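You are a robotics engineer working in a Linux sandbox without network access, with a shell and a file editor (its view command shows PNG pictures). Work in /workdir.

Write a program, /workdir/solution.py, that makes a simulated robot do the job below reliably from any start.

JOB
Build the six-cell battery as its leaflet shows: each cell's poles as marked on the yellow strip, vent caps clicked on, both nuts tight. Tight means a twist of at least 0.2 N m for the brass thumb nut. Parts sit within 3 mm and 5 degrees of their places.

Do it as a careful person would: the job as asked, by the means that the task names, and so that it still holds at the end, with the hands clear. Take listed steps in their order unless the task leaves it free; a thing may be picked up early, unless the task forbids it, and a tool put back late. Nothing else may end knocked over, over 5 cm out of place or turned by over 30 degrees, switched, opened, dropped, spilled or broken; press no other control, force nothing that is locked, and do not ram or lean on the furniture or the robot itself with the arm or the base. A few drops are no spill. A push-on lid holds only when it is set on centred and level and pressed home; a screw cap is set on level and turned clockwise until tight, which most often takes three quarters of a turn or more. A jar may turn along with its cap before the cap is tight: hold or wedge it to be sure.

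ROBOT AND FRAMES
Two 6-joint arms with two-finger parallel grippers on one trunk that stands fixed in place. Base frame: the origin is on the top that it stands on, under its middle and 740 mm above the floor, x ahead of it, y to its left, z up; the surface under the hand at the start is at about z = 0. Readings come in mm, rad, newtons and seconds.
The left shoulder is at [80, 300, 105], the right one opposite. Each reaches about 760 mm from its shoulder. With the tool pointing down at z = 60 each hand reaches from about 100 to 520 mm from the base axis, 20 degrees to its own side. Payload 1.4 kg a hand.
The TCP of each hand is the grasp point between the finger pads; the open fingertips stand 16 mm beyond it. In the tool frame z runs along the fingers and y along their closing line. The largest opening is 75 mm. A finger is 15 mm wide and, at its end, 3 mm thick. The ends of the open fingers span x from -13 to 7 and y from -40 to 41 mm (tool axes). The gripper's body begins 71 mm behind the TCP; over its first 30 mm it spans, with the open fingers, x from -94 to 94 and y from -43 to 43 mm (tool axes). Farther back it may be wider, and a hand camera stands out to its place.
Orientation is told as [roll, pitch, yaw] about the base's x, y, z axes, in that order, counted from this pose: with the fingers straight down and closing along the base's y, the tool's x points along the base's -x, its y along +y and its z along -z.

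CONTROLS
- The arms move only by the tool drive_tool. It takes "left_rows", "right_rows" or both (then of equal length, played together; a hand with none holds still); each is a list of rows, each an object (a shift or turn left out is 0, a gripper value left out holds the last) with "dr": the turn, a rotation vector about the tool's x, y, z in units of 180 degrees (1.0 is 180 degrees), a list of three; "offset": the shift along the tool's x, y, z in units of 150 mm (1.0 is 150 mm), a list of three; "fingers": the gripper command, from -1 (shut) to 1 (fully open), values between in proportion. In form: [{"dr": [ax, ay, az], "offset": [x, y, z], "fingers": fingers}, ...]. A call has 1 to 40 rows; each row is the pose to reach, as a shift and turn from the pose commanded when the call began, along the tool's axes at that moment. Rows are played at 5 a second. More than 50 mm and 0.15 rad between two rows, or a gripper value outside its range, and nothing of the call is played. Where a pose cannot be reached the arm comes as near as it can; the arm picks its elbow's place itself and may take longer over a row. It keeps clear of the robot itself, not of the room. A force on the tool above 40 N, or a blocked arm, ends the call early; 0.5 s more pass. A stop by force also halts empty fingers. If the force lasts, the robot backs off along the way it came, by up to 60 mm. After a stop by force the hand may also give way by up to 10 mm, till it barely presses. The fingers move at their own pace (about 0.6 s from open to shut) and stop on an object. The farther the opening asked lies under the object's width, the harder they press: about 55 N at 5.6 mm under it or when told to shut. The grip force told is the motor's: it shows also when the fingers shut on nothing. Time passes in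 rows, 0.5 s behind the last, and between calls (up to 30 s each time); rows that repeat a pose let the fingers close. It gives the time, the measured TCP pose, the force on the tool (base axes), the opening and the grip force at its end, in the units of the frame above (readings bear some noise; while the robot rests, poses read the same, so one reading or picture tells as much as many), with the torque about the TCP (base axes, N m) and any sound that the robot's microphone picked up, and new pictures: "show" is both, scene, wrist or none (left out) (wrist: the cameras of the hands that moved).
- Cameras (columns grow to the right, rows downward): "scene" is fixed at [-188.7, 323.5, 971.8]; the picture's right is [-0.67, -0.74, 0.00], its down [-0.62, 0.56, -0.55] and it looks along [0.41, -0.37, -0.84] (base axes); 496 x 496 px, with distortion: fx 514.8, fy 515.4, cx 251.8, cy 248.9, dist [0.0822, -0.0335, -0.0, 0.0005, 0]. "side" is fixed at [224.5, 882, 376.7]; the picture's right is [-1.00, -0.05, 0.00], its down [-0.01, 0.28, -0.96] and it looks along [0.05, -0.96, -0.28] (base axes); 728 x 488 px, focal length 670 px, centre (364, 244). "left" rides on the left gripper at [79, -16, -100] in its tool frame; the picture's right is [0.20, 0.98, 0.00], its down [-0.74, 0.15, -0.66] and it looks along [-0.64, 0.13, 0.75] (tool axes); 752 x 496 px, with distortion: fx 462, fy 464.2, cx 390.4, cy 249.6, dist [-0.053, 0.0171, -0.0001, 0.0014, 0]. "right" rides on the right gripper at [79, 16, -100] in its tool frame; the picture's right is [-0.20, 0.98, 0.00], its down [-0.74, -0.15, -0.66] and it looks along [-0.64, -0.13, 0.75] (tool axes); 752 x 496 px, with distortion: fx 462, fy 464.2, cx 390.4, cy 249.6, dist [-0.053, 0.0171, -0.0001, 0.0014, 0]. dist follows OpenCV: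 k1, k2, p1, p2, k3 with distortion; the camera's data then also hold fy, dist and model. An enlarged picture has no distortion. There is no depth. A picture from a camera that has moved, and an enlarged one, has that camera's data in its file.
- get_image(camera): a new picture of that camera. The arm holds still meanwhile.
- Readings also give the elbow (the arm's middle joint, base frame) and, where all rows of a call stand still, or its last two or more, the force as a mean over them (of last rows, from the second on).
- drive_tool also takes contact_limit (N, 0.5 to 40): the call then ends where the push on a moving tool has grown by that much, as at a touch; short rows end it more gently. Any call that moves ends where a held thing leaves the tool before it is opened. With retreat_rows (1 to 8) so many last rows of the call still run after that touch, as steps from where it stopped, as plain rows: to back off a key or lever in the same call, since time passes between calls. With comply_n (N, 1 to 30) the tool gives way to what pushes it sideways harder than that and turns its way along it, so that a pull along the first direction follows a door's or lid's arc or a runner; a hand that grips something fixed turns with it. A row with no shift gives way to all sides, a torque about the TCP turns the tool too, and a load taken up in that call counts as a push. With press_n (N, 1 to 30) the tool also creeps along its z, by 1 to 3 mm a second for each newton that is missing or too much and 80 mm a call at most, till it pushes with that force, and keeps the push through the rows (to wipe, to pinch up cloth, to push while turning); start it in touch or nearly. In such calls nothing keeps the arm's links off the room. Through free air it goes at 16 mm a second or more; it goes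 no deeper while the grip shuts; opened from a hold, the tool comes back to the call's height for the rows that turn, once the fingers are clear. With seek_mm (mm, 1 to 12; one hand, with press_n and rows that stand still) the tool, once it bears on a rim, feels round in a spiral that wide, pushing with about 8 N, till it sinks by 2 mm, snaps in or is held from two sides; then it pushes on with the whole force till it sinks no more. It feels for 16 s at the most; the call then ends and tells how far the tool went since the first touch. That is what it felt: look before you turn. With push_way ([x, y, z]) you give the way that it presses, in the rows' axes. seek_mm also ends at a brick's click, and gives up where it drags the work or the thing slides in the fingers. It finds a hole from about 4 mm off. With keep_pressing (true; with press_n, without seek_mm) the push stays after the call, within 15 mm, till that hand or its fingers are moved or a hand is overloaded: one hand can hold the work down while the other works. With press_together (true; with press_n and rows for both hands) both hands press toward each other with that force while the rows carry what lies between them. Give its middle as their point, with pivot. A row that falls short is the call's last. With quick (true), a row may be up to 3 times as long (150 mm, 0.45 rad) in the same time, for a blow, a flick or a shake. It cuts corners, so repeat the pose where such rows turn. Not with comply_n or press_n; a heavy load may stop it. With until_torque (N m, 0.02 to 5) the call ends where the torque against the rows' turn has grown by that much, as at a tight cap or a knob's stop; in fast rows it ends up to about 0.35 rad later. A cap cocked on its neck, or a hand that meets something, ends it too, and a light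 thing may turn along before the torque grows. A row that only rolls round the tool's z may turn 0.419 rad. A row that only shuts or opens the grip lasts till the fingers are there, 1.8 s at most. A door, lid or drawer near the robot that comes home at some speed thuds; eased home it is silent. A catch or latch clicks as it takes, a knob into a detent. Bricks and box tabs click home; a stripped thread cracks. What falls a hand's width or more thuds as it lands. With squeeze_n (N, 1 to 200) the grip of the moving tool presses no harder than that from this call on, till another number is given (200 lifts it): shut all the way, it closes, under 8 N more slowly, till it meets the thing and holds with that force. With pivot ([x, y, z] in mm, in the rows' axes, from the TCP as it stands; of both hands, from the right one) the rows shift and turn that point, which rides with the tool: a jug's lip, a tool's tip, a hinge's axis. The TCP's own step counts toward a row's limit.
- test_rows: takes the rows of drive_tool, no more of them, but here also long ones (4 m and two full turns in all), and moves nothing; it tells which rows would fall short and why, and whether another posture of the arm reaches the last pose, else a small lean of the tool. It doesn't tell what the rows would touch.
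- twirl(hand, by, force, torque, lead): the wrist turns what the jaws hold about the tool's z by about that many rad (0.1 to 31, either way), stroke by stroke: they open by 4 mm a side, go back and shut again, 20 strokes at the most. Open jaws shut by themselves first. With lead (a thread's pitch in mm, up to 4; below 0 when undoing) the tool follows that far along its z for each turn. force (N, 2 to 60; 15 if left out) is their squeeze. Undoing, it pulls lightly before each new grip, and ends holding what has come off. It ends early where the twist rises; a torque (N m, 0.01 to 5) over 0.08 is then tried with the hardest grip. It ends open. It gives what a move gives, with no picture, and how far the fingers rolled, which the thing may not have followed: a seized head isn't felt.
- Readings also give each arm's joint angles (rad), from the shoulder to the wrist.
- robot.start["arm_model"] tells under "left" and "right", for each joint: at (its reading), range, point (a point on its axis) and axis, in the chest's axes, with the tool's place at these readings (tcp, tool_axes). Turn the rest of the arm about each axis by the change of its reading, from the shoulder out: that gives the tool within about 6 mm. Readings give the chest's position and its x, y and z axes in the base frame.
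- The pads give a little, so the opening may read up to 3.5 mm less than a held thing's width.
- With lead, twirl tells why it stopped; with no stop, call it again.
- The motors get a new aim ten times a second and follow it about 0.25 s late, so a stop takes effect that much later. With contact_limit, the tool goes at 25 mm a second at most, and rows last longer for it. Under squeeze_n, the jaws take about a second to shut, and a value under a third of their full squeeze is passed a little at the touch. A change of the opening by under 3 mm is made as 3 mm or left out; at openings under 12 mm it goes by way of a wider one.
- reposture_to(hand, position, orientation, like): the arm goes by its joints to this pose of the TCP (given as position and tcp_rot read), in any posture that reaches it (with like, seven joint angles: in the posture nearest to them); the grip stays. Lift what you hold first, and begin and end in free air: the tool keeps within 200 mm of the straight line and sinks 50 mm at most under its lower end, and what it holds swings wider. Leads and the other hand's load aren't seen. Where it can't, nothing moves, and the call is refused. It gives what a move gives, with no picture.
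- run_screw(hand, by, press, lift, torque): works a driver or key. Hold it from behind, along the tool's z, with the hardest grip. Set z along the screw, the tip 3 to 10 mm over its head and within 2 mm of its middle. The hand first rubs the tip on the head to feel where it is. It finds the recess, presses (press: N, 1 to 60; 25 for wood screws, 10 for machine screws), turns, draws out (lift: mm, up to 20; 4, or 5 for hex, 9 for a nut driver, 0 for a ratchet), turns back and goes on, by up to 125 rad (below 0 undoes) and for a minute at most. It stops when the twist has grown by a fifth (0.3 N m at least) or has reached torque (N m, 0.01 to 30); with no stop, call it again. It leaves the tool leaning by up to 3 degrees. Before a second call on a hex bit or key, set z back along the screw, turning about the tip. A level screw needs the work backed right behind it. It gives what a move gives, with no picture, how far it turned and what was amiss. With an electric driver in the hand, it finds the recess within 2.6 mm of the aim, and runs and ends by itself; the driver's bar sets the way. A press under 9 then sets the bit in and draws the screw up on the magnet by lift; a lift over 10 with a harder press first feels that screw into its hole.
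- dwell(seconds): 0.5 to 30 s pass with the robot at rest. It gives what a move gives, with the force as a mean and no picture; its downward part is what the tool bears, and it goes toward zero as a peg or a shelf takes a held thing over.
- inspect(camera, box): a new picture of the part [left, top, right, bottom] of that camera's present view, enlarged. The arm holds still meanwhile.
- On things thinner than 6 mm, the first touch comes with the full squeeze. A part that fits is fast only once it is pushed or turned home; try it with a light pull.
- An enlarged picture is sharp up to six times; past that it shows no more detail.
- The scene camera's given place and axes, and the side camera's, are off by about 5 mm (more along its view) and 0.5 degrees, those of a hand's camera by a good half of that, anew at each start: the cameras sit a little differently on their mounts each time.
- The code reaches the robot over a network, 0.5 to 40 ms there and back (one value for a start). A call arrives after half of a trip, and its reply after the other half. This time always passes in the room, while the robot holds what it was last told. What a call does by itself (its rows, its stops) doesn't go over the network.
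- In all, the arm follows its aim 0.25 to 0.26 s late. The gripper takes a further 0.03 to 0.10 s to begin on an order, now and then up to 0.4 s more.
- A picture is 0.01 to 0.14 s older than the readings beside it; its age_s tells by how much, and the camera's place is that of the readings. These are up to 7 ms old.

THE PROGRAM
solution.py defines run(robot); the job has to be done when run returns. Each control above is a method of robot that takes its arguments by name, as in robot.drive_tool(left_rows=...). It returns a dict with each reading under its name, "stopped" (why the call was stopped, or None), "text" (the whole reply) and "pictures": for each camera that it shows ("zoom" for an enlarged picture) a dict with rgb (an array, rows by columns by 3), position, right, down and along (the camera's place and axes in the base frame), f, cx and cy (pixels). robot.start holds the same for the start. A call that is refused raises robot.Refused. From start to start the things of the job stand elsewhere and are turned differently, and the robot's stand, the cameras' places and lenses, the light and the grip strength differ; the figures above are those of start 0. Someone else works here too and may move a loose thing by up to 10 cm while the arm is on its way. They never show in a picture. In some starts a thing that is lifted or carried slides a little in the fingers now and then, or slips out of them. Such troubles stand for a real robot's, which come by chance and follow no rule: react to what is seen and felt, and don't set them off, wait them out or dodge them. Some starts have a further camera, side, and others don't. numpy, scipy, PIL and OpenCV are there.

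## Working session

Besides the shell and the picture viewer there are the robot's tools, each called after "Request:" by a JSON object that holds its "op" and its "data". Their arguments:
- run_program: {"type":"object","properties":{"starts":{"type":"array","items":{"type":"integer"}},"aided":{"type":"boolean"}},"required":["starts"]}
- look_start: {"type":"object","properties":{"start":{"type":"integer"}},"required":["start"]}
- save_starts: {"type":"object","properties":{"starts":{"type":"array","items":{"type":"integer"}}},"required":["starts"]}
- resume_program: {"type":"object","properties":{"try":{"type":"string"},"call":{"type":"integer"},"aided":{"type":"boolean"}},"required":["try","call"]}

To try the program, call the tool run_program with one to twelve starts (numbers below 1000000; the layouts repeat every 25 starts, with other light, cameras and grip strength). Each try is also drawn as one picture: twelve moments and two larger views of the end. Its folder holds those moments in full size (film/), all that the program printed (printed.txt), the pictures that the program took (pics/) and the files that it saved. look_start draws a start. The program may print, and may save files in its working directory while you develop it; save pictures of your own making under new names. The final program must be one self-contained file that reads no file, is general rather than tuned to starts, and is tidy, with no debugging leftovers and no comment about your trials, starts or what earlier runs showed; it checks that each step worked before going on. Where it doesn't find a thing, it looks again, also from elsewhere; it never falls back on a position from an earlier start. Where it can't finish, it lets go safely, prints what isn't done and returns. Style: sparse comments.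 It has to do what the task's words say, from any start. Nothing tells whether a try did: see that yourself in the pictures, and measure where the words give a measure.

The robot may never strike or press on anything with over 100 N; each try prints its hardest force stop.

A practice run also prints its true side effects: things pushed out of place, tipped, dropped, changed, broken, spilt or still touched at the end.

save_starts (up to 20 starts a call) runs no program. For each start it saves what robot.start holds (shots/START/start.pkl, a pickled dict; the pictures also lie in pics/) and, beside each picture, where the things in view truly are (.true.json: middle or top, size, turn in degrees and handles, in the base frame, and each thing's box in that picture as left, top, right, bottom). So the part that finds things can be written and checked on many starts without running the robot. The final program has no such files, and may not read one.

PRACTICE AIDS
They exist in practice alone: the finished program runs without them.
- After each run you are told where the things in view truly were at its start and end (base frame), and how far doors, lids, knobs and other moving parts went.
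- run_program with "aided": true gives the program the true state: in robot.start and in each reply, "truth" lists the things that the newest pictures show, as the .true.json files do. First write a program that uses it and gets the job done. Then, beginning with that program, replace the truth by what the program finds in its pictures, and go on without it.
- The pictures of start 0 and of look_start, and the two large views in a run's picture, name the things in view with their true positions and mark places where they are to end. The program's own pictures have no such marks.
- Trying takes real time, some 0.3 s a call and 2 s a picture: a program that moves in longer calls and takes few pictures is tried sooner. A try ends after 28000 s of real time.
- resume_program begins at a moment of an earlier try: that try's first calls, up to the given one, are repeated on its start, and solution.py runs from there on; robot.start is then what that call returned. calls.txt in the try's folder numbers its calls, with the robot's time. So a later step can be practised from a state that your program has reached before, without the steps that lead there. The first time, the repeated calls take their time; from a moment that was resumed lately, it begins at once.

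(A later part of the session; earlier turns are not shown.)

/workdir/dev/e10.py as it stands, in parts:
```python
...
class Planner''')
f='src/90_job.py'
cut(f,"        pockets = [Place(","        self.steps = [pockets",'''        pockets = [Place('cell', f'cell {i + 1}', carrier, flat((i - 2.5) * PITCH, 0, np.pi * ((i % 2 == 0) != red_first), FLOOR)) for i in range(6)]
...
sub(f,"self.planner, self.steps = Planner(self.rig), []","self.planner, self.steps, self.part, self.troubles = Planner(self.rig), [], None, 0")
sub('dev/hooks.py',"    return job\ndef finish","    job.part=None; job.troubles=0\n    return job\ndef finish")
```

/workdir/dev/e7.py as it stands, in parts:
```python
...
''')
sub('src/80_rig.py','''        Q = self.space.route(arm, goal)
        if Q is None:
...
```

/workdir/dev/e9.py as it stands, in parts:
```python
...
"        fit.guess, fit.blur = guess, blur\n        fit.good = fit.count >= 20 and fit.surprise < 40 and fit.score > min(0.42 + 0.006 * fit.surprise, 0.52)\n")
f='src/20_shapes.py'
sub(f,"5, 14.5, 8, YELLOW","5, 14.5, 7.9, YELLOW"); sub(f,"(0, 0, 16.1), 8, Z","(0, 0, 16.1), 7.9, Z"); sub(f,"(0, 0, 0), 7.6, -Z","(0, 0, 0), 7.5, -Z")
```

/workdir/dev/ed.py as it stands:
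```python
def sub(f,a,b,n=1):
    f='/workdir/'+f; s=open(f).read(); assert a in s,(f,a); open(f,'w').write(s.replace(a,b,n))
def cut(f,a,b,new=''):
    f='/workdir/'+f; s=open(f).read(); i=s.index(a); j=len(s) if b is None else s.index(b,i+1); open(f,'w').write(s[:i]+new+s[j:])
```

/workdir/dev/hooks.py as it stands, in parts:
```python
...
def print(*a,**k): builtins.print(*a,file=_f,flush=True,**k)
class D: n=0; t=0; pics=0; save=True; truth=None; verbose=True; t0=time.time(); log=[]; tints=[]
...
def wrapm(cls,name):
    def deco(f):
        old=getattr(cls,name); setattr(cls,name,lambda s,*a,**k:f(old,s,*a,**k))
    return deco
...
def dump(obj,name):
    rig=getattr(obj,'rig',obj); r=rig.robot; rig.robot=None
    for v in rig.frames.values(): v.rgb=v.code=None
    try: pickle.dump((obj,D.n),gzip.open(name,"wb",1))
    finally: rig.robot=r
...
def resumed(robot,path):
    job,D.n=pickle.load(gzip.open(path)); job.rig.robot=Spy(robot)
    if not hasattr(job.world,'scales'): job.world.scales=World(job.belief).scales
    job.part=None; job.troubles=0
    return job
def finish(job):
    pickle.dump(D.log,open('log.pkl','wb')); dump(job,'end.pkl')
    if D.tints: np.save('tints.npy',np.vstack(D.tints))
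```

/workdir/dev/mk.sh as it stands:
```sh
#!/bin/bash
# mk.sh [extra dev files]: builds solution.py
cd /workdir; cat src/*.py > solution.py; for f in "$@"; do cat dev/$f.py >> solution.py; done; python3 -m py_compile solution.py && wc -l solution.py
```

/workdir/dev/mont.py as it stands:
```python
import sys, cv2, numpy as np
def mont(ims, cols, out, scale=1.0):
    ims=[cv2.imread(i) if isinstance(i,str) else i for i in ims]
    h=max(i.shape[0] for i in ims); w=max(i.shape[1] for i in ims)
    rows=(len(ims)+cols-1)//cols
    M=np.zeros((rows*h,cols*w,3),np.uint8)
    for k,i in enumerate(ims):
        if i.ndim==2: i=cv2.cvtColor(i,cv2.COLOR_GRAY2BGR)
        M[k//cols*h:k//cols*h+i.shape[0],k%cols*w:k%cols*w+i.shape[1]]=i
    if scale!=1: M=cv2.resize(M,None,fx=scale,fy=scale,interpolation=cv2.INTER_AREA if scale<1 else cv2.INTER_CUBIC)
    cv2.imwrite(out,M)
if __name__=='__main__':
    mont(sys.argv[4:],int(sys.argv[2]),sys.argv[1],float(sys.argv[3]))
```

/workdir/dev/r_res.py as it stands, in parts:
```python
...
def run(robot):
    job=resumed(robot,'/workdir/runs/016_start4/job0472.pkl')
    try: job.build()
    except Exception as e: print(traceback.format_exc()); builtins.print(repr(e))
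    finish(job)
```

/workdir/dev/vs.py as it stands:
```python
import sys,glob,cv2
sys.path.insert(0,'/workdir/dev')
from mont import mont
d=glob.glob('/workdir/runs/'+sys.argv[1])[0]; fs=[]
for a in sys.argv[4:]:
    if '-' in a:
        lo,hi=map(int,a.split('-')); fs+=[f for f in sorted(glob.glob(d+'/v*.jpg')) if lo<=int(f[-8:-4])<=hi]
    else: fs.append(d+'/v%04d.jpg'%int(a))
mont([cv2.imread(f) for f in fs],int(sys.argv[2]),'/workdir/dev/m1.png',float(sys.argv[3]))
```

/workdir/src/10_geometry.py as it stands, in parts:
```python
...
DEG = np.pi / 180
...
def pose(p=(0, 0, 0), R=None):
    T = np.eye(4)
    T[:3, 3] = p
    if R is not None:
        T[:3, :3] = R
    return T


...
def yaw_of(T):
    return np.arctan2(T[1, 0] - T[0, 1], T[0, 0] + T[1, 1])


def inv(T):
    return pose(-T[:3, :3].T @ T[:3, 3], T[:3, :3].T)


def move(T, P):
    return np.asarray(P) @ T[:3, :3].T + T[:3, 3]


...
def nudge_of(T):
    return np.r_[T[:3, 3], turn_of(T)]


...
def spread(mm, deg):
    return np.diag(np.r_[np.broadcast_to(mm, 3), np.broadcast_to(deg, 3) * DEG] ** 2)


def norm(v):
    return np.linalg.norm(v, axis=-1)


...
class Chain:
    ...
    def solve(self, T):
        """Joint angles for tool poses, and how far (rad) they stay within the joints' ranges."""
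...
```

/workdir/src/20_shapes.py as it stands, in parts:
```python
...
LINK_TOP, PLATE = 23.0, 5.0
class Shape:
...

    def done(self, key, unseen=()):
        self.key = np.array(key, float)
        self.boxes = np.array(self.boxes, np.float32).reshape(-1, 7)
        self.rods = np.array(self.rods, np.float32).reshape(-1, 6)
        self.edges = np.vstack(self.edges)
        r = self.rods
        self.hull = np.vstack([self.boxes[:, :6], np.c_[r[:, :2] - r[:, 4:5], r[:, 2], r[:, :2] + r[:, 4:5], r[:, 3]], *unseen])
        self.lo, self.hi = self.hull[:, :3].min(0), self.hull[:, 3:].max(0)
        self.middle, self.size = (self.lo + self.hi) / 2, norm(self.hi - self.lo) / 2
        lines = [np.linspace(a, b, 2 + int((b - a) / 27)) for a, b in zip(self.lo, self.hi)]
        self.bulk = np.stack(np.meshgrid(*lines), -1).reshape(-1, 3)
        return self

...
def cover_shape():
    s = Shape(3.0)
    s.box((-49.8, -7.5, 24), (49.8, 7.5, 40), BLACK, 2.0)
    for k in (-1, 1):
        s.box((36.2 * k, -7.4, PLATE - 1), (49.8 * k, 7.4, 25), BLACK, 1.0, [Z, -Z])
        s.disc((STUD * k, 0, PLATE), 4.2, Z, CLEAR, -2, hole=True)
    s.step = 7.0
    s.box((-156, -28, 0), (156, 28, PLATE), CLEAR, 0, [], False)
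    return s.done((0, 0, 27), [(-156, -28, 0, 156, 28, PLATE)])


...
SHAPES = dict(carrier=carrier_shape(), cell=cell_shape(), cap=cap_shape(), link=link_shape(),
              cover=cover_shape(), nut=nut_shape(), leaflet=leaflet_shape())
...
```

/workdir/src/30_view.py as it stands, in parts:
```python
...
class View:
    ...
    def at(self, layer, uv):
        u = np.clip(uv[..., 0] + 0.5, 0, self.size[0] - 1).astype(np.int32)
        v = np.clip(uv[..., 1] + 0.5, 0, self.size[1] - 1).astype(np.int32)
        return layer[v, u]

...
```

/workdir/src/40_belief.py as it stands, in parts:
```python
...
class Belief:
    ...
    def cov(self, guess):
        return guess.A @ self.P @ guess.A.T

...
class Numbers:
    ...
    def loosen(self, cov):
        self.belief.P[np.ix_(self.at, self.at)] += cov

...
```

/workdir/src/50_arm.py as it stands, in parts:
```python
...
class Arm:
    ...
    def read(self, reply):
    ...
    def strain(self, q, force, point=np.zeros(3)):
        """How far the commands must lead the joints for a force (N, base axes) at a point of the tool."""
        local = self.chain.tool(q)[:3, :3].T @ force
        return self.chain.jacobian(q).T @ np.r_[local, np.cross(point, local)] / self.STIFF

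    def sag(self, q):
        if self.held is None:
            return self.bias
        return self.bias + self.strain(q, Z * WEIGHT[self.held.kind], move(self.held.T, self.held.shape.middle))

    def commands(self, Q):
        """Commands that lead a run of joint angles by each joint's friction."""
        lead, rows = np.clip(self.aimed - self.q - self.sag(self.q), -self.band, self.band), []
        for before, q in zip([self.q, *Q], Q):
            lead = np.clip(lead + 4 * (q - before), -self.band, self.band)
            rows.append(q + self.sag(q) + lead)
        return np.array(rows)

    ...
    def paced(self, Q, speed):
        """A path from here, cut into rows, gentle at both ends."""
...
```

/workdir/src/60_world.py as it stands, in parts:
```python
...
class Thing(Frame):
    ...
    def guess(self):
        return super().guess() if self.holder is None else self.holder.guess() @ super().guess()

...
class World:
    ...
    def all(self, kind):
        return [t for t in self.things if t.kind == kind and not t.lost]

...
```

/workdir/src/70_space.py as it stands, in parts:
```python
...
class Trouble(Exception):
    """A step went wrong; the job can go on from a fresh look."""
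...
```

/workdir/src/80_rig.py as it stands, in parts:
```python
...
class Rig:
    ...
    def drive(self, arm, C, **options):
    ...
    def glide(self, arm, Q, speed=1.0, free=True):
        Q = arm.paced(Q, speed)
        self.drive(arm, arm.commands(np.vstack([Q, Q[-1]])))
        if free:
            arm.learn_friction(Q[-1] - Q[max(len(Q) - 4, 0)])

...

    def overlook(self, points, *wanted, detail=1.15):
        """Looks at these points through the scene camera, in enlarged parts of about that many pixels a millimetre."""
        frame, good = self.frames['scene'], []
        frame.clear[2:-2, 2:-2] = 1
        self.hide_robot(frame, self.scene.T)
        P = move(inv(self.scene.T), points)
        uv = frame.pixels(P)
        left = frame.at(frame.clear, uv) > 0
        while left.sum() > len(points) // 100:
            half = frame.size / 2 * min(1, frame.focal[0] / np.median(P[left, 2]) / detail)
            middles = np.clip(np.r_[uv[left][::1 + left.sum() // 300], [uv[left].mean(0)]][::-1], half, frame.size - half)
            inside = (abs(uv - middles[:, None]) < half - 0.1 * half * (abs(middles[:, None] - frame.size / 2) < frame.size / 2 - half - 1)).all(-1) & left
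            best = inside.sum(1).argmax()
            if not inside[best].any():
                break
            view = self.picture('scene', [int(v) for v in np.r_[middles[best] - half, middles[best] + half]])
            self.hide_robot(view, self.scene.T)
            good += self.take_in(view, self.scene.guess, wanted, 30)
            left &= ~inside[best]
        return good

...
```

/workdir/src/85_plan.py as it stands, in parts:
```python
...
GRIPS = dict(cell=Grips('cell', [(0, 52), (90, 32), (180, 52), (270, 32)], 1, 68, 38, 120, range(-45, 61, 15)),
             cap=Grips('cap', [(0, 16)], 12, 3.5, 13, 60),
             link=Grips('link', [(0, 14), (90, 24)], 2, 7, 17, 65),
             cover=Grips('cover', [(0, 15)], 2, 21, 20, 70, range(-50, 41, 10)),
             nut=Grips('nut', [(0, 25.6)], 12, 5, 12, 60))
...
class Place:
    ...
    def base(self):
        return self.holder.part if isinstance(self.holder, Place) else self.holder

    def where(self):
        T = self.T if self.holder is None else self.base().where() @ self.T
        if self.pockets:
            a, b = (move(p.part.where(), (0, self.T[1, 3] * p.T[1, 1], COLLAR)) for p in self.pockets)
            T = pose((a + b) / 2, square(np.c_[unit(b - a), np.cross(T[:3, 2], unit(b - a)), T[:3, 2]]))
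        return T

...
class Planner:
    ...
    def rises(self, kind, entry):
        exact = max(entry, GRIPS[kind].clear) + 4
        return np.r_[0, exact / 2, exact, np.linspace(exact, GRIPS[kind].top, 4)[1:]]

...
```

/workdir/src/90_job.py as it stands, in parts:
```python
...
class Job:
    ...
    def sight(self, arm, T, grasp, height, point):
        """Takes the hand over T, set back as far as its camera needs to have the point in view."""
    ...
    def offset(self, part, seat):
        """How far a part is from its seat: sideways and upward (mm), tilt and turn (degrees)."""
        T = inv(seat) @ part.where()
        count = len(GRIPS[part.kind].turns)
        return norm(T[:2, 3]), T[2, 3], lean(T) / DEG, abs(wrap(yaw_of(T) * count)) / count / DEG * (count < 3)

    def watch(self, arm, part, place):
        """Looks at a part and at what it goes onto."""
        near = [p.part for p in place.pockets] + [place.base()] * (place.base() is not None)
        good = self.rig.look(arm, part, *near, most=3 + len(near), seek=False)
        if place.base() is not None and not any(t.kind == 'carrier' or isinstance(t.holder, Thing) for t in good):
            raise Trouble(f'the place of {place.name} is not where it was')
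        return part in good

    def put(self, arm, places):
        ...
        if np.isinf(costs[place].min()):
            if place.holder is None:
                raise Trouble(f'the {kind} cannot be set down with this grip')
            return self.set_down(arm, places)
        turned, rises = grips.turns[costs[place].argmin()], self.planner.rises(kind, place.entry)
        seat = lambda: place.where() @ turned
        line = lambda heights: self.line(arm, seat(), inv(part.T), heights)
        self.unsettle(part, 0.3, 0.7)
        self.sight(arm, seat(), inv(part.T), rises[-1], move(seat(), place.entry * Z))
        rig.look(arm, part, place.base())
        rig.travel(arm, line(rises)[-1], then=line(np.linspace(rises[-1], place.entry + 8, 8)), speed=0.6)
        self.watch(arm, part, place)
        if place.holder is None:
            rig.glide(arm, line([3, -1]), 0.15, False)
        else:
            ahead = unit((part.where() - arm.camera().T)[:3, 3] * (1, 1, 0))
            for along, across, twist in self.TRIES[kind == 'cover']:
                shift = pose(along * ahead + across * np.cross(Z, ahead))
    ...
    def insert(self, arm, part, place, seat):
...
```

```bash
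cd /workdir && cat runs/017_start4/log.txt | grep -v "^  File\|^    " | awk '/ADVANCE.*the cover/{f=1} f||/insert|check|choose|Trying/' | cut -c1-200 | head -70; grep -n ADVANCE runs/017_start4/log.txt | cut -c1-60;  python3 dev/vs.py 017_start4 4 0.5 555-598
```

```text
  choose 472-472 0.2s cost 8.5 right link at [ 446. -286.] -> ['link 2-3', 'link 4-5']
  insert 485-496 1.1s link 4-5 True off [1.21 0.94 0.17 0.35] rel [-0.37  1.15  0.94] F [ 2.5 -0.2  2.7] q [ 0.26  0.02  1.87  1.16  0.23 -1.71]
  check 498-500 0.3s link 4-5 off [1.15 0.82 0.11 1.06] rel [-1.1   0.31  0.82]
  choose 500-500 3.7s cost 9.3 right link at [ 186. -496.] -> [('a free spot', 170.0, -70.0)]
  check 516-518 0.3s a free spot off [0.87 0.   0.   0.66] rel [-0.42  0.76  0.  ]
  choose 518-518 0.2s cost 3.5 right link at [169. -70.] -> ['link 2-3']
  insert 531-537 0.8s link 2-3 True off [0.75 0.22 0.06 0.15] rel [-0.7  -0.26  0.23] F [3.  2.5 2.1] q [0.7  0.24 1.54 1.12 0.26 0.96]
  check 539-541 0.3s link 2-3 off [0.92 0.34 1.18 0.32] rel [ 0.64 -0.66  0.34]
ADVANCE 541 t=798 cpu=14 ['the cover'] scales [-0.5  0.9 11.5  2.3  0.6  9.5  0. ]
  choose 541-541 0.1s cost 1.3 right cover at [466. -66.] -> ['the cover']
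   look 543 W car=72 cel=64 cel=82 cel=64 cov=76 cel=93 lin=90
   look 545 W car!50 cel=75 cel=61 cov=71
   settle 545 0 [-0.1 -0.1 -0.1  0.   0.3  0.1] -> [-0.1 -0.1 -0.1  0.   0.3  0.1] True
   settle 546 0 [-0.6  0.8 -0.   0.2  0.1  0.2] -> [-0.6  0.8 -0.   0.2  0.1  0.2] True
  hold 547-547 0.0s w 15.4 q [0.45 0.65 1.31 0.92 0.45 1.18]
   look 549 W car=68 cov=62 cel=54
  take 541-549 1.1s w 15.4 in hand [15.82  0.11 34.43] [-0.5   0.   -0.87]
   look 551 W cov=77 car!27 cel!13 cel!21 cel!11 cel!3 lin!24 nut!25
   look 553 W cov=69 car!1 cel!3 cel!2
Trying again: the place of the cover is not where it was
   look 556 W cov=66 car!12 cel!17 cel!2 cel!8 lin!1 lin!34 nut!23
ADVANCE 556 t=817 cpu=17 ['the cover'] scales [-0.5  1.1 11.6  2.5  0.5  9.6  0. ]
   look 558 W cov=76 car!24 cel!13 cel!20 cel!14 cel!1 lin!23 nut!21
   look 560 W cov=64 car!0 cel!3 cel!1
Trying again: the place of the cover is not where it was
   look 563 W cov=62 car!11 cel!19 cel!1 cel!23 lin!1 lin!30 nut!11
ADVANCE 563 t=826 cpu=19 ['the cover'] scales [-0.5  1.1 11.6  2.5  0.5  9.6  0. ]
   look 565 W car=52 cov=76 cel=73 cel=86 cap=92 nut=85 nut=75
   look 567 W cov=80 nut=65 nut=83
   look 571 W cov=67 nut=66 nut=76
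  check 570-572 0.2s a free spot off [0.69 0.01 0.02 0.07] rel [0.37 0.59 0.01]
ADVANCE 572 t=842 cpu=21 ['the cover'] scales [-0.6  1.  11.7  2.6  0.3 10.9  0. ]
  choose 572-572 0.1s cost 5.2 right cover at [139.  30.] -> ['the cover']
   look 574 W cov=76 nut=73 nut=80
   look 576 W cov=65 nut=65 nut=71
   settle 576 0 [-0.8 -1.4 -2.4 -0.5  0.1  0.3] -> [-0.8 -1.4 -2.4 -0.5  0.1  0.3] True
   settle 577 0 [ 1.1  0.9  0.2  0.1 -0.1  0.1] -> [ 1.1  0.9  0.2  0.1 -0.1  0.1] True
  hold 578-578 0.0s w 15.7 q [1.32 0.05 2.16 0.4  0.14 0.35]
   look 580 W cov=76 nut=62 nut=85
  take 572-580 0.9s w 15.7 in hand [14.05 -0.14 34.48] [-0.49  0.01 -0.87]
   look 582 W cov=77 car!25 cel!17 cel!20 cel!13 cel!2 lin!23 nut!34
   look 584 W cov=67 car!1 cel!3 cel!0
Trying again: the place of the cover is not where it was
   look 587 W cov=63 car!11 cel!20 cel!2 cel!12 lin!1 lin!27
ADVANCE 587 t=862 cpu=24 ['the cover'] scales [-0.6  1.  11.7  2.7  0.2 10.6  0. ]
   look 589 W cov=77 car!27 cel!22 cel!22 cel!17 cel!3 lin!16
   look 591 W cov=78 car!1 cel!3 cel!1
Trying again: the place of the cover is not where it was
   look 594 W cov=65 car!12 cel!19 cel!2 cel!14 lin!1 lin!23 nut!24
ADVANCE 594 t=871 cpu=25 ['the cover'] scales [-0.6  1.  11.7  2.7  0.2 10.6  0. ]
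   look 596 W cov=77 car!25 cel!17 cel!20 cel!12 cel!2 lin!21
   look 598 W cov=77 car!0 cel!3 cel!3
Traceback (most recent call last):
sol.Trouble: the place of the cover is not where it was

1:ADVANCE 472 t=0 cpu=1 ['link 2-3', 'link 4-5'] scales [-0.
22:ADVANCE 500 t=727 cpu=4 ['link 2-3'] scales [-0.6  1.4 11
36:ADVANCE 518 t=768 cpu=11 ['link 2-3'] scales [-0.6  1.2 1
54:ADVANCE 541 t=798 cpu=14 ['the cover'] scales [-0.5  0.9 
67:ADVANCE 556 t=817 cpu=17 ['the cover'] scales [-0.5  1.1 
72:ADVANCE 563 t=826 cpu=19 ['the cover'] scales [-0.5  1.1 
77:ADVANCE 572 t=842 cpu=21 ['the cover'] scales [-0.6  1.  
90:ADVANCE 587 t=862 cpu=24 ['the cover'] scales [-0.6  1.  
95:ADVANCE 594 t=871 cpu=25 ['the cover'] scales [-0.6  1.  
109:    dump(s,'job%04d.pkl'%D.n); print('ADVANCE',D.n,'t=%.
```

View /workdir/dev/m1.png

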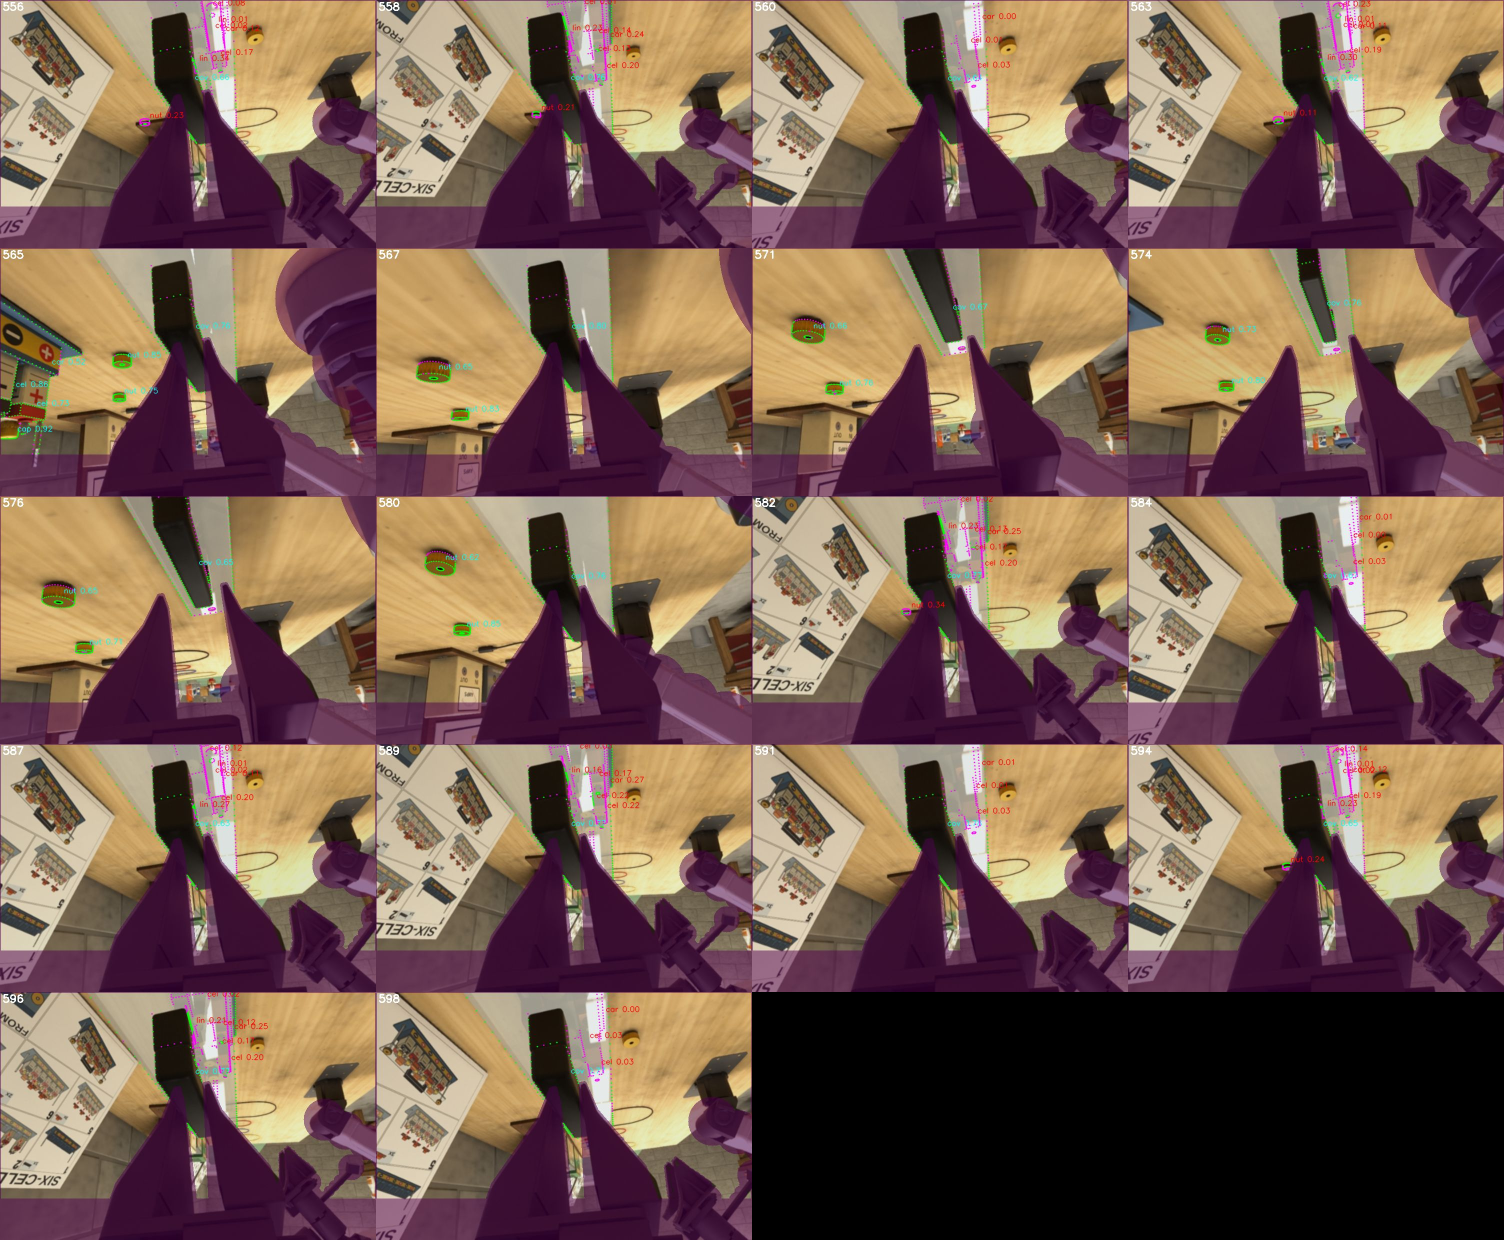

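```bash
cd /workdir && ls runs/017_start4/pics | tail -4; python3 - <<'E'
import cv2,glob,sys
sys.path.insert(0,'dev')
from mont import mont
fs=sorted(glob.glob('runs/017_start4/pics/*right.png'))[-2:]
film=cv2.imread('runs/017_start4/film.png'); print(film.shape); 
import os; print(os.listdir('runs/017_start4/film'))
mont([cv2.imread(f) for f in fs],2,'dev/m1.png',1)
E
```

```text
652_right.json
652_right.png
654_right.json
654_right.png
(1000, 1280, 3)
['03_643s.png', '08_798s.png', '05_714s.png', '01_610s.png', '11_876s.png', '00_579s.png', '10_840s.png', '09_840s.png', '02_610s.png', '04_678s.png', '07_757s.png', '06_714s.png']
```

View /workdir/dev/m1.png

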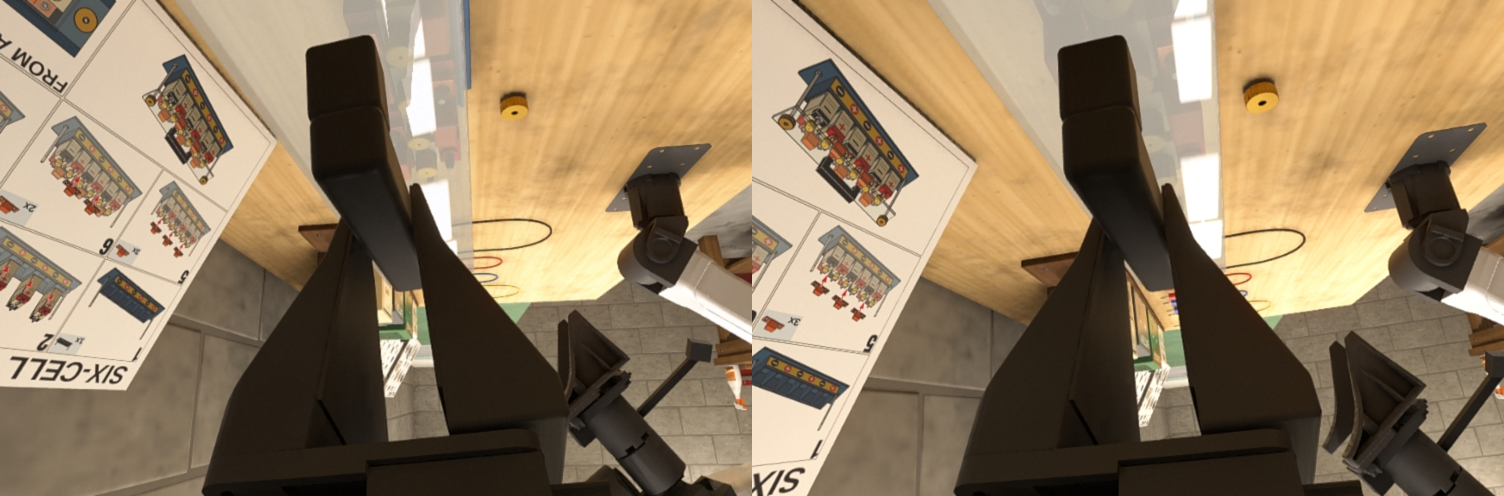

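```bash
cd /workdir && cat > dev/e11.py <<'E'
from ed import *
f='src/20_shapes.py'
sub(f,"CLEAR, 0, [], False)\n    return s.done((0, 0, 27), [(-156, -28, 0, 156, 28, PLATE)])","CLEAR)\n    return s.done((0, 0, 27))")
sub(f,"def done(self, key, unseen=())","def done(self, key)"); sub(f,", r[:, 3]], *unseen])",", r[:, 3]]])")
f='src/90_job.py'
sub(f,'''        if place.base() is not None and not any(t.kind == 'carrier' or isinstance(t.holder, Thing) for t in good):
''','''        if part.kind == 'cover' and place.holder:
            good += self.rig.overlook(move(place.base().where(), SHAPES['carrier'].bulk), part, place.base(), detail=1.3, seek=False)
            if place.base().lost:
                raise Trouble('the carrier has been moved')
        elif place.holder and not any(t.kind == 'carrier' or isinstance(t.holder, Thing) for t in good):
''')
sub(f,'''        self.sight(arm, seat(), inv(part.T), rises[-1], move(seat(), place.entry * Z))
''','''        aside = 70 * seat()[:3, 1] * np.sign(seat()[:3, 1] @ (arm.chain.base - seat()[:3, 3])) * (kind == 'cover' and place.entry > 0)
        self.sight(arm, pose(aside) @ seat(), inv(part.T), rises[-1], move(seat(), place.entry * Z))
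''')
f='src/80_rig.py'
sub(f,"*wanted, detail=1.15):","*wanted, detail=1.15, seek=True):"); sub(f,"self.scene.guess, wanted, 30)","self.scene.guess, wanted, 30, seek)")
sub('dev/hooks.py',"    job.part=None; job.troubles=0\n","    job.part=None; job.troubles=0\n    for t in job.world.things: t.shape=SHAPES[t.kind]\n")
s=open('dev/hooks.py').read()
s+='''@wrapm(Job,'watch')
def _(old,s,arm,part,place):
    r=old(s,arm,part,place)
    if place.holder and part.kind in ('cover','nut'):
        b=place.base().guess(); c=s.belief.cov((b@(inv(b.T)@part.where())).inv()@part.guess()); d=np.sqrt(np.diag(c)); n=nudge_of(inv(place.where())@part.where())
        print('   watch',r,'sd',d[:3],d[3:]/DEG,'rel',n[:3],n[3:]/DEG)
    return r
'''
open('dev/hooks.py','w').write(s)
E
python3 dev/e11.py; sed -i 's#016_start4/job0472#017_start4/job0541#' dev/r_res.py; dev/mk.sh hooks r_res
```

```text
2105 solution.py
```

Request:
{"op": "resume_program", "data": {"try": "017_start4", "call": 541, "aided": true}}

```text
start 4: the program ran to its end; ended at 1093 s after 132 calls; force stops 0; side effects: none; picture: runs/018_start4/film.png
truly, at the start (base frame, mm): blue cell carrier middle [354.0, -104.0, 72.0], turned -88.0 degrees; wet cell middle [324.0, 335.0, 53.0], turned 72.0 degrees; wet cell middle [407.0, 152.0, 53.0], turned 16.0 degrees; wet cell middle [498.0, 184.0, 53.0], turned -38.0 degrees; wet cell middle [198.0, -3.0, 53.0], turned 17.0 degrees; wet cell middle [561.0, 268.0, 53.0], turned -20.0 degrees; wet cell middle [459.0, 268.0, 53.0], turned -78.0 degrees; cell link middle [448.0, -281.0, 12.0], turned -41.0 degrees; cell link middle [188.0, -490.0, 12.0], turned -7.0 degrees; cell link middle [576.0, -453.0, 12.0], turned -4.0 degrees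; cell link middle [121.0, -41.0, 12.0], turned -160.0 degrees; cell link middle [140.0, -184.0, 12.0], turned -57.0 degrees; clear cover middle [467.0, -62.0, 20.0], turned -88.0 degrees; vent cap middle [528.0, -411.0, 8.0], turned 92.0 degrees; vent cap middle [231.0, -305.0, 8.0], turned 39.0 degrees; vent cap middle [484.0, -389.0, 8.0], turned -143.0 degrees
truly, at the end (base frame, mm): blue cell carrier middle [354.0, -104.0, 72.0], turned -88.0 degrees; wet cell middle [352.0, -41.0, 61.0], turned 92.0 degrees; wet cell middle [350.0, 1.0, 61.0], turned -88.0 degrees; wet cell middle [357.0, -209.0, 61.0], turned 92.0 degrees; wet cell middle [355.0, -167.0, 61.0], turned -88.0 degrees; wet cell middle [354.0, -125.0, 61.0], turned 92.0 degrees; wet cell middle [353.0, -83.0, 61.0], turned -88.0 degrees; cell link middle [337.0, -146.0, 113.0], turned -88.0 degrees; cell link middle [334.0, -63.0, 113.0], turned -89.0 degrees; cell link middle [373.0, -188.0, 113.0], turned 92.0 degrees; cell link middle [371.0, -104.0, 113.0], turned -89.0 degrees; cell link middle [368.0, -20.0, 113.0], turned -87.0 degrees; clear cover middle [355.0, -103.0, 144.0], turned -88.0 degrees; vent cap middle [355.0, -167.0, 106.0], turned 151.0 degrees; vent cap middle [354.0, -125.0, 106.0], turned 103.0 degrees; vent cap middle [353.0, -83.0, 106.0], turned -80.0 degrees
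Done()
```

```bash
cd /workdir && cat runs/018_start4/log.txt | grep -v "^  File\|^    " | awk '!/STROKE [3-9]/||1' | cut -c1-190 | awk '/STROKE 1 /{f=1} !f||/STROKE|^\[/' 
```

```text
ADVANCE 541 t=0 cpu=1 ['the cover'] scales [-0.5  0.9 11.5  2.3  0.6  9.5  0. ]
  choose 541-541 0.1s cost 1.3 right cover at [466. -66.] -> ['the cover']
   look 543 W car=72 cel=63 cel=83 cel=56 cov=76 cel=94 lin=93
   look 545 W car=54 cov=70 cel=72 cel=57
   settle 545 0 [-0.1 -0.3  1.6  0.1  0.1  0.1] -> [-0.1 -0.3  1.6  0.1  0.1  0.1] True
   settle 546 2 [-1.   0.5 -1.6 -0.1  0.5  0.1] -> [-0.7  0.3  0.1 -0.4  0.4  0.1] True
  hold 549-549 0.0s w 15.4 q [0.45 0.64 1.33 0.9  0.46 1.18]
   look 551 W car=71 cov=56 cel=54
  take 541-551 1.1s w 15.4 in hand [16.26  0.22 34.49] [-0.5  -0.   -0.86]
   look 553 W car!0 cov=75 cel!77 cel!0 cel!0 cel!76 lin=77 nut!11 nut!22
   look 555 W cov=65 car!0 cel!0 cel!0
   look 556 S car=78 cov=58 cel=88 cel=64 cel=54 cel=53 cel=76 cel=48 lin!41 lin!0 lin=49 lin!0 lin!21 nut=87 cap!0 cap!0 cap!0 cap!0 cap!0 lea=95
   watch True sd [0.59 0.51 0.51] [0.19 0.21 0.19] rel [ 1.17  0.27 24.57] [ -1.01   0.86 179.85]
   settle 556 5 [-0.9  0.9 -1.7  1.  -1.2  0.2] -> [-0.6 -0.2 -1.1 -0.2  0.  -0.1] True
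   look 562 W cov=82 car!0 cel!0 cel!0
   look 563 S car=76 cov=63 cel=83 cel=64 cel=68 cel=64 cel=57 cel=44 lin!19 lin!0 lin=53 lin!0 lin!20 nut=89 cap!0 cap!0 cap!0 cap!0 cap!0 lea=95
   watch True sd [0.59 0.53 0.51] [0.18 0.2  0.18] rel [-0.03  0.06 23.95] [  -0.86    1.19 -179.89]
   settle 563 0 [-0.6 -0.3 -1.1 -0.2  0.1 -0.1] -> [-0.6 -0.3 -1.1 -0.2  0.1 -0.1] True
   look 568 W cov=74 car!0 cel!0 cel!0
   look 569 S car=75 cov=50 cel=85 cel=62 cel!26 cel=42 cel=45 cel!44 lin!0 lin!0 lin!0 lin!0 lin!0 nut=89 cap!0 cap!0 cap!0 cap!0 cap!0 lea=96
   watch True sd [0.93 0.74 0.54] [0.23 0.26 0.31] rel [1.03 0.83 1.15] [ -0.05  -0.69 179.81]
  insert 556-569 1.9s the cover True off [1.33 1.15 0.44 0.19] rel [ 0.87 -1.    1.15] F [3.2 1.  0.6] q [0.49 0.15 1.53 1.18 0.45 1.14]
   look 572 W car=71 cov=69 cel!0 cel!0
   look 573 S car=77 cov=58 cel=86 cel!72 cel!23 cel!66 cel=51 cel!55 lin!0 lin!0 lin!0 lin!0 lin!0 nut=89 cap!0 cap!0 cap!0 cap!0 cap!0 cap!0 lea=95
   watch True sd [0.8  0.47 0.51] [0.24 0.25 0.25] rel [0.71 0.7  0.83] [ -0.12   0.07 179.85]
  check 571-574 0.9s the cover off [0.99 0.83 0.09 0.15] rel [0.71 0.7  0.83]
ADVANCE 574 t=835 cpu=7 ['thumb nut 1', 'thumb nut 2'] scales [-1.2  0.5 11.3  2.5  0.1  9.2  0. ]
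  choose 574-574 0.6s cost 3.3 right nut at [266.  78.] -> ['thumb nut 1', 'thumb nut 2']
   look 576 W car=61 cel=67 cel=74 cel=56 cel=84 cel!0 nut=64
   look 578 W car=77 cel!0 cel!0 nut=55
   settle 578 0 [ 0.9 -0.2  1.1 -0.2 -0.2 -0.1] -> [ 0.9 -0.2  1.1 -0.2 -0.2 -0.1] True
   settle 579 0 [ 0.4 -0.9 -0.6 -0.2 -0.1 -0.1] -> [ 0.4 -0.9 -0.6 -0.2 -0.1 -0.1] True
  hold 580-580 0.0s w 24.1 q [ 1.23  0.53  1.57  0.78 -0.57 -1.08]
   look 582 W car=46 cel=70 nut=49
  take 574-582 1.3s w 24.1 in hand [ 7.73 -0.05 21.2 ] [-0.56  0.   -0.83]
   look 584 W cov=81 nut=46 lin!0 nut=84 cap!0 nut!13
   look 586 W cov=88 nut=55 nut=71
   watch False sd [1.04 0.51 0.52] [0.49 0.38 2.14] rel [-0.27  0.58 21.02] [ -0.46   0.07 179.9 ]
   settle 586 4 [-1.  -0.6 -3.1  0.7 -0.5  0.1] -> [-0.4  0.3  0.2  1.  -0.8  0.2] True
   look 591 W cov=84 nut=45 nut=92
   watch True sd [0.98 0.48 0.48] [0.37 0.3  2.14] rel [ 0.7  -0.16 17.77] [ -0.91   0.63 179.78]
   settle 591 0 [-0.3  0.4  0.2  1.  -0.8  0.2] -> [-0.3  0.4  0.2  1.  -0.8  0.2] True
NUT on stud [ 0.72 12.87  1.48  0.  ] [-0.3  0.6  5.2] [0.03 0.04 0.01]
   look 595 W cov=91 nut=48 lin!0 cel!0
   watch True sd [0.94 0.48 0.46] [0.32 0.28 2.14] rel [ 0.45 -0.1  13.77] [ -1.73   1.51 179.49]
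[] [ 0.46 13.77  1.47  0.  ]
first stroke 115
   look 597 W car=91 cov=68 cel=69 nut=59
   watch False sd [0.9  0.36 0.45] [0.3  0.27 2.13] rel [-1.17 -2.14  6.28] [-0.99  2.25 69.96]
[] [2.44 6.28 2.31 0.  ] [-0.8 -4.4 -3.6] 0.10282099159675734 24.1
   look 600 W car=83 cov=68 cel=59 nut=67
   watch True sd [0.83 0.37 0.54] [0.48 0.41 2.18] rel [-1.14 -2.13  7.33] [-0.4   1.75 70.15]
[] [2.41 7.33 1.68 0.  ]
stroke 7 103 131 140
   look 602 W cov=68 nut=65 nut=84
   watch True sd [0.43 0.33 0.32] [0.33 0.31 2.06] rel [ 0.05 -0.06  5.73] [-0.28  1.11 70.07]
STROKE 0 605 w 25.2 25.2 15.1 torque 0.02 0.09 [-1.1 -3.9 -0.3] lag [  9.  25. -24.  25.  -8. -19.]
   look 608 W cov=52 cel!0 nut=49 cap!0
   watch True sd [0.4  0.33 0.37] [0.27 0.27 1.98] rel [0.22 0.02 5.09] [-0.27  0.89 70.37]
[] [([354.0, -104.0, 72.0], -88.0)] [0.22 5.09 0.87 0.  ]
STROKE 1 610 w 24.6 24.6 16.1 torque -0.01 0.08 [-0.8 -4.2  0.9] lag [  4.  35. -22.  25.   4. -22.]
[] [([354.0, -104.0, 72.0], -88.0)] [0.5  5.29 0.69 0.  ]
STROKE 2 615 w 25.5 25.5 10.2 torque -0.02 0.07 [-1.7 -4.2  0. ] lag [  8.  30. -18.  19.  -1. -19.]
[] [([354.0, -104.0, 72.0], -88.0)] [0.69 4.88 0.59 0.  ]
STROKE 3 620 w 24.6 24.6 16.0 torque -0.03 0.04 [-1.5 -3.7  0.2] lag [  7.  37. -26.  27.  -3. -23.]
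[] [([354.0, -104.0, 72.0], -88.0)] [0.82 4.5  0.51 0.  ]
STROKE 4 625 w 25.5 25.5 10.0 torque 0.00 0.06 [-0.6 -4.8 -0.6] lag [  6.  29. -14.  15.  -1. -17.]
[] [([354.0, -104.0, 72.0], -88.0)] [0.98 4.09 0.44 0.  ]
STROKE 5 630 w 24.6 24.6 15.2 torque -0.04 0.15 [-2.4 -5.2  0.1] lag [  8.  32. -19.  21.  -2. -21.]
[] [([354.0, -104.0, 72.0], -88.0)] [1.11 3.7  0.4  0.  ]
STROKE 6 635 w 25.5 25.5 9.2 torque 0.00 0.10 [-3.  -4.6 -0.2] lag [  5.  32. -21.  22.   2. -15.]
[] [([354.0, -104.0, 72.0], -88.0)] [1.24 3.35 0.37 0.  ]
STROKE 7 640 w 24.9 24.9 8.3 torque -0.02 0.06 [-1.6 -4.8 -0.3] lag [  7.  29. -13.  17.  -3. -13.]
[] [([354.0, -104.0, 72.0], -88.0)] [1.34 2.94 0.35 0.  ]
STROKE 8 645 w 25.2 25.2 13.2 torque -0.06 0.08 [-2.1 -5.  -0.7] lag [  7.  34. -25.  25.  -7. -20.]
[] [([354.0, -104.0, 72.0], -88.0)] [1.45 2.63 0.34 0.  ]
STROKE 9 650 w 24.6 24.6 15.4 torque 0.01 0.09 [-1.9 -4.4  0. ] lag [  7.  31. -15.  19.  -4. -19.]
[] [([354.0, -104.0, 72.0], -88.0)] [1.54 2.29 0.33 0.  ]
STROKE 10 655 w 25.2 25.2 13.8 torque 0.00 0.11 [-2.2 -4.9 -0.6] lag [  5.  30. -18.  20.  -5. -17.]
[] [([354.0, -104.0, 72.0], -88.0)] [1.63 1.87 0.34 0.  ]
STROKE 11 660 w 24.6 24.6 15.7 torque -0.01 0.09 [-1.2 -4.4  0.3] lag [  6.  31. -20.  20.  -5. -19.]
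[] [([354.0, -104.0, 72.0], -88.0)] [1.7  1.53 0.34 0.  ]
STROKE 12 665 w 25.5 25.5 10.5 torque -0.01 0.08 [-0.9 -4.7  0. ] lag [  6.  29. -15.  16.  -2. -19.]
[] [([354.0, -104.0, 72.0], -88.0)] [1.77 1.18 0.35 0.  ]
STROKE 13 670 w 24.6 24.6 15.7 torque 0.01 0.09 [-1.4 -4.2 -0.2] lag [  7.  36. -26.  29.  -3. -22.]
[] [([354.0, -104.0, 72.0], -88.0)] [1.84 0.77 0.37 0.  ]
```

```bash
cd /workdir && python3 - <<'E'
import cv2,glob,sys
sys.path.insert(0,'dev')
from mont import mont
ims=[cv2.resize(cv2.imread('runs/018_start4/v%04d.jpg'%n)[60:300,250:510],None,fx=1.5,fy=1.5,interpolation=cv2.INTER_CUBIC) for n in (578,582,584,586,591,595,597,600,602,608,633,673)]
mont(ims,4,'dev/m1.png',1)
E
cat > dev/r_res.py <<'E'
def axial(arm,p): return arm.torque[2]+np.cross((arm.where()[:3,3]-p)/1000,arm.force)[2]
def stroke(self,arm,Q,push,speed,**o):
    Q=arm.paced(Q,speed); Q=np.vstack([Q,Q[-1]])
    self.rig.drive(arm,arm.commands(Q)+[arm.strain(q,-push*Z,(0,0,10)) for q in Q],**o)
def runs_of(free):
    e=np.diff(np.r_[0,free,0]); return list(zip(np.nonzero(e>0)[0],np.nonzero(e<0)[0]))
def test(self):
    rig=self.rig; arm=rig.arms[1]; part=[t for t in self.world.all('nut') if t.holder][0]; place=min(self.steps[-1],key=lambda p:norm(p.where()[:3,3]-part.where()[:3,3])); seat=place.where; p=seat()[:3,3]
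    G=GRIPS['nut']; at=lambda:pose(self.offset(part,seat())[1]*Z)@place.where(); g,a,b=7,103,131
    path=lambda:arm.solve(at()@Planner.TWISTS[a:b]@G.poses[g])[0]
    def tell(tag): print(tag,D.n,'w',arm.width,D.last[arm.name+'_grip_force'],'yaw %.1f'%(yaw_of(arm.where()@inv(G.poses[g]))/DEG),'aim %.1f'%(yaw_of(arm.where(arm.aimed)@inv(G.poses[g]))/DEG),'torque %.2f %.2f'%(axial(arm,p),arm.torque[2]),arm.force,'lag',(1000*(arm.aimed-arm.q)).round())
    for k in range(4):
        arm.opening=0; rig.drive(arm,[arm.aimed]*5,squeeze_n=12); tell('SHUT')
        for i in range(3): stroke(self,arm,path()[9*i+1:9*i+10],1,.9); tell('STROKE %d'%k)
        arm.opening=42; rig.drive(arm,[arm.q+arm.sag(arm.q)]*3); rig.glide(arm,path()[::-1],1)
        part.loosen(spread((.01,.01,1),.01)); self.watch(arm,part,place); self.rig.overlook(move(place.base().where(),SHAPES['carrier'].bulk),seek=False); print('carrier yaw %.2f'%(yaw_of(place.base().where())/DEG),place.base().where()[:2,3])
        dump(self,'job%04d.pkl'%D.n)
    arm.opening=0; rig.drive(arm,[arm.aimed]*6,squeeze_n=200); tell('SHUT')
    P=path(); P=np.vstack([np.linspace(a,b,5,endpoint=False) for a,b in zip(P,P[1:])])
    for i in range(1,14):
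        rig.drive(arm,arm.commands(P[[0,i]])[[1,1]]); tell('TIGHT')
        if axial(arm,p)>.9: break
    rig.drive(arm,[arm.q+arm.sag(arm.q)]*3); tell('relaxed')
    arm.opening=42; rig.drive(arm,[arm.q+arm.sag(arm.q)]*3); tell('open'); self.watch(arm,part,place)
    self.rig.overlook(move(place.base().where(),SHAPES['carrier'].bulk),seek=False); print('carrier yaw %.2f'%(yaw_of(place.base().where())/DEG),place.base().where()[:2,3])
def run(robot):
    job=resumed(robot,'/workdir/runs/018_start4/job0673.pkl')
    try: test(job)
    except Exception as e: print(traceback.format_exc()); builtins.print(repr(e))
    finish(job)
E
dev/mk.sh hooks r_res
```

```text
2100 solution.py
```

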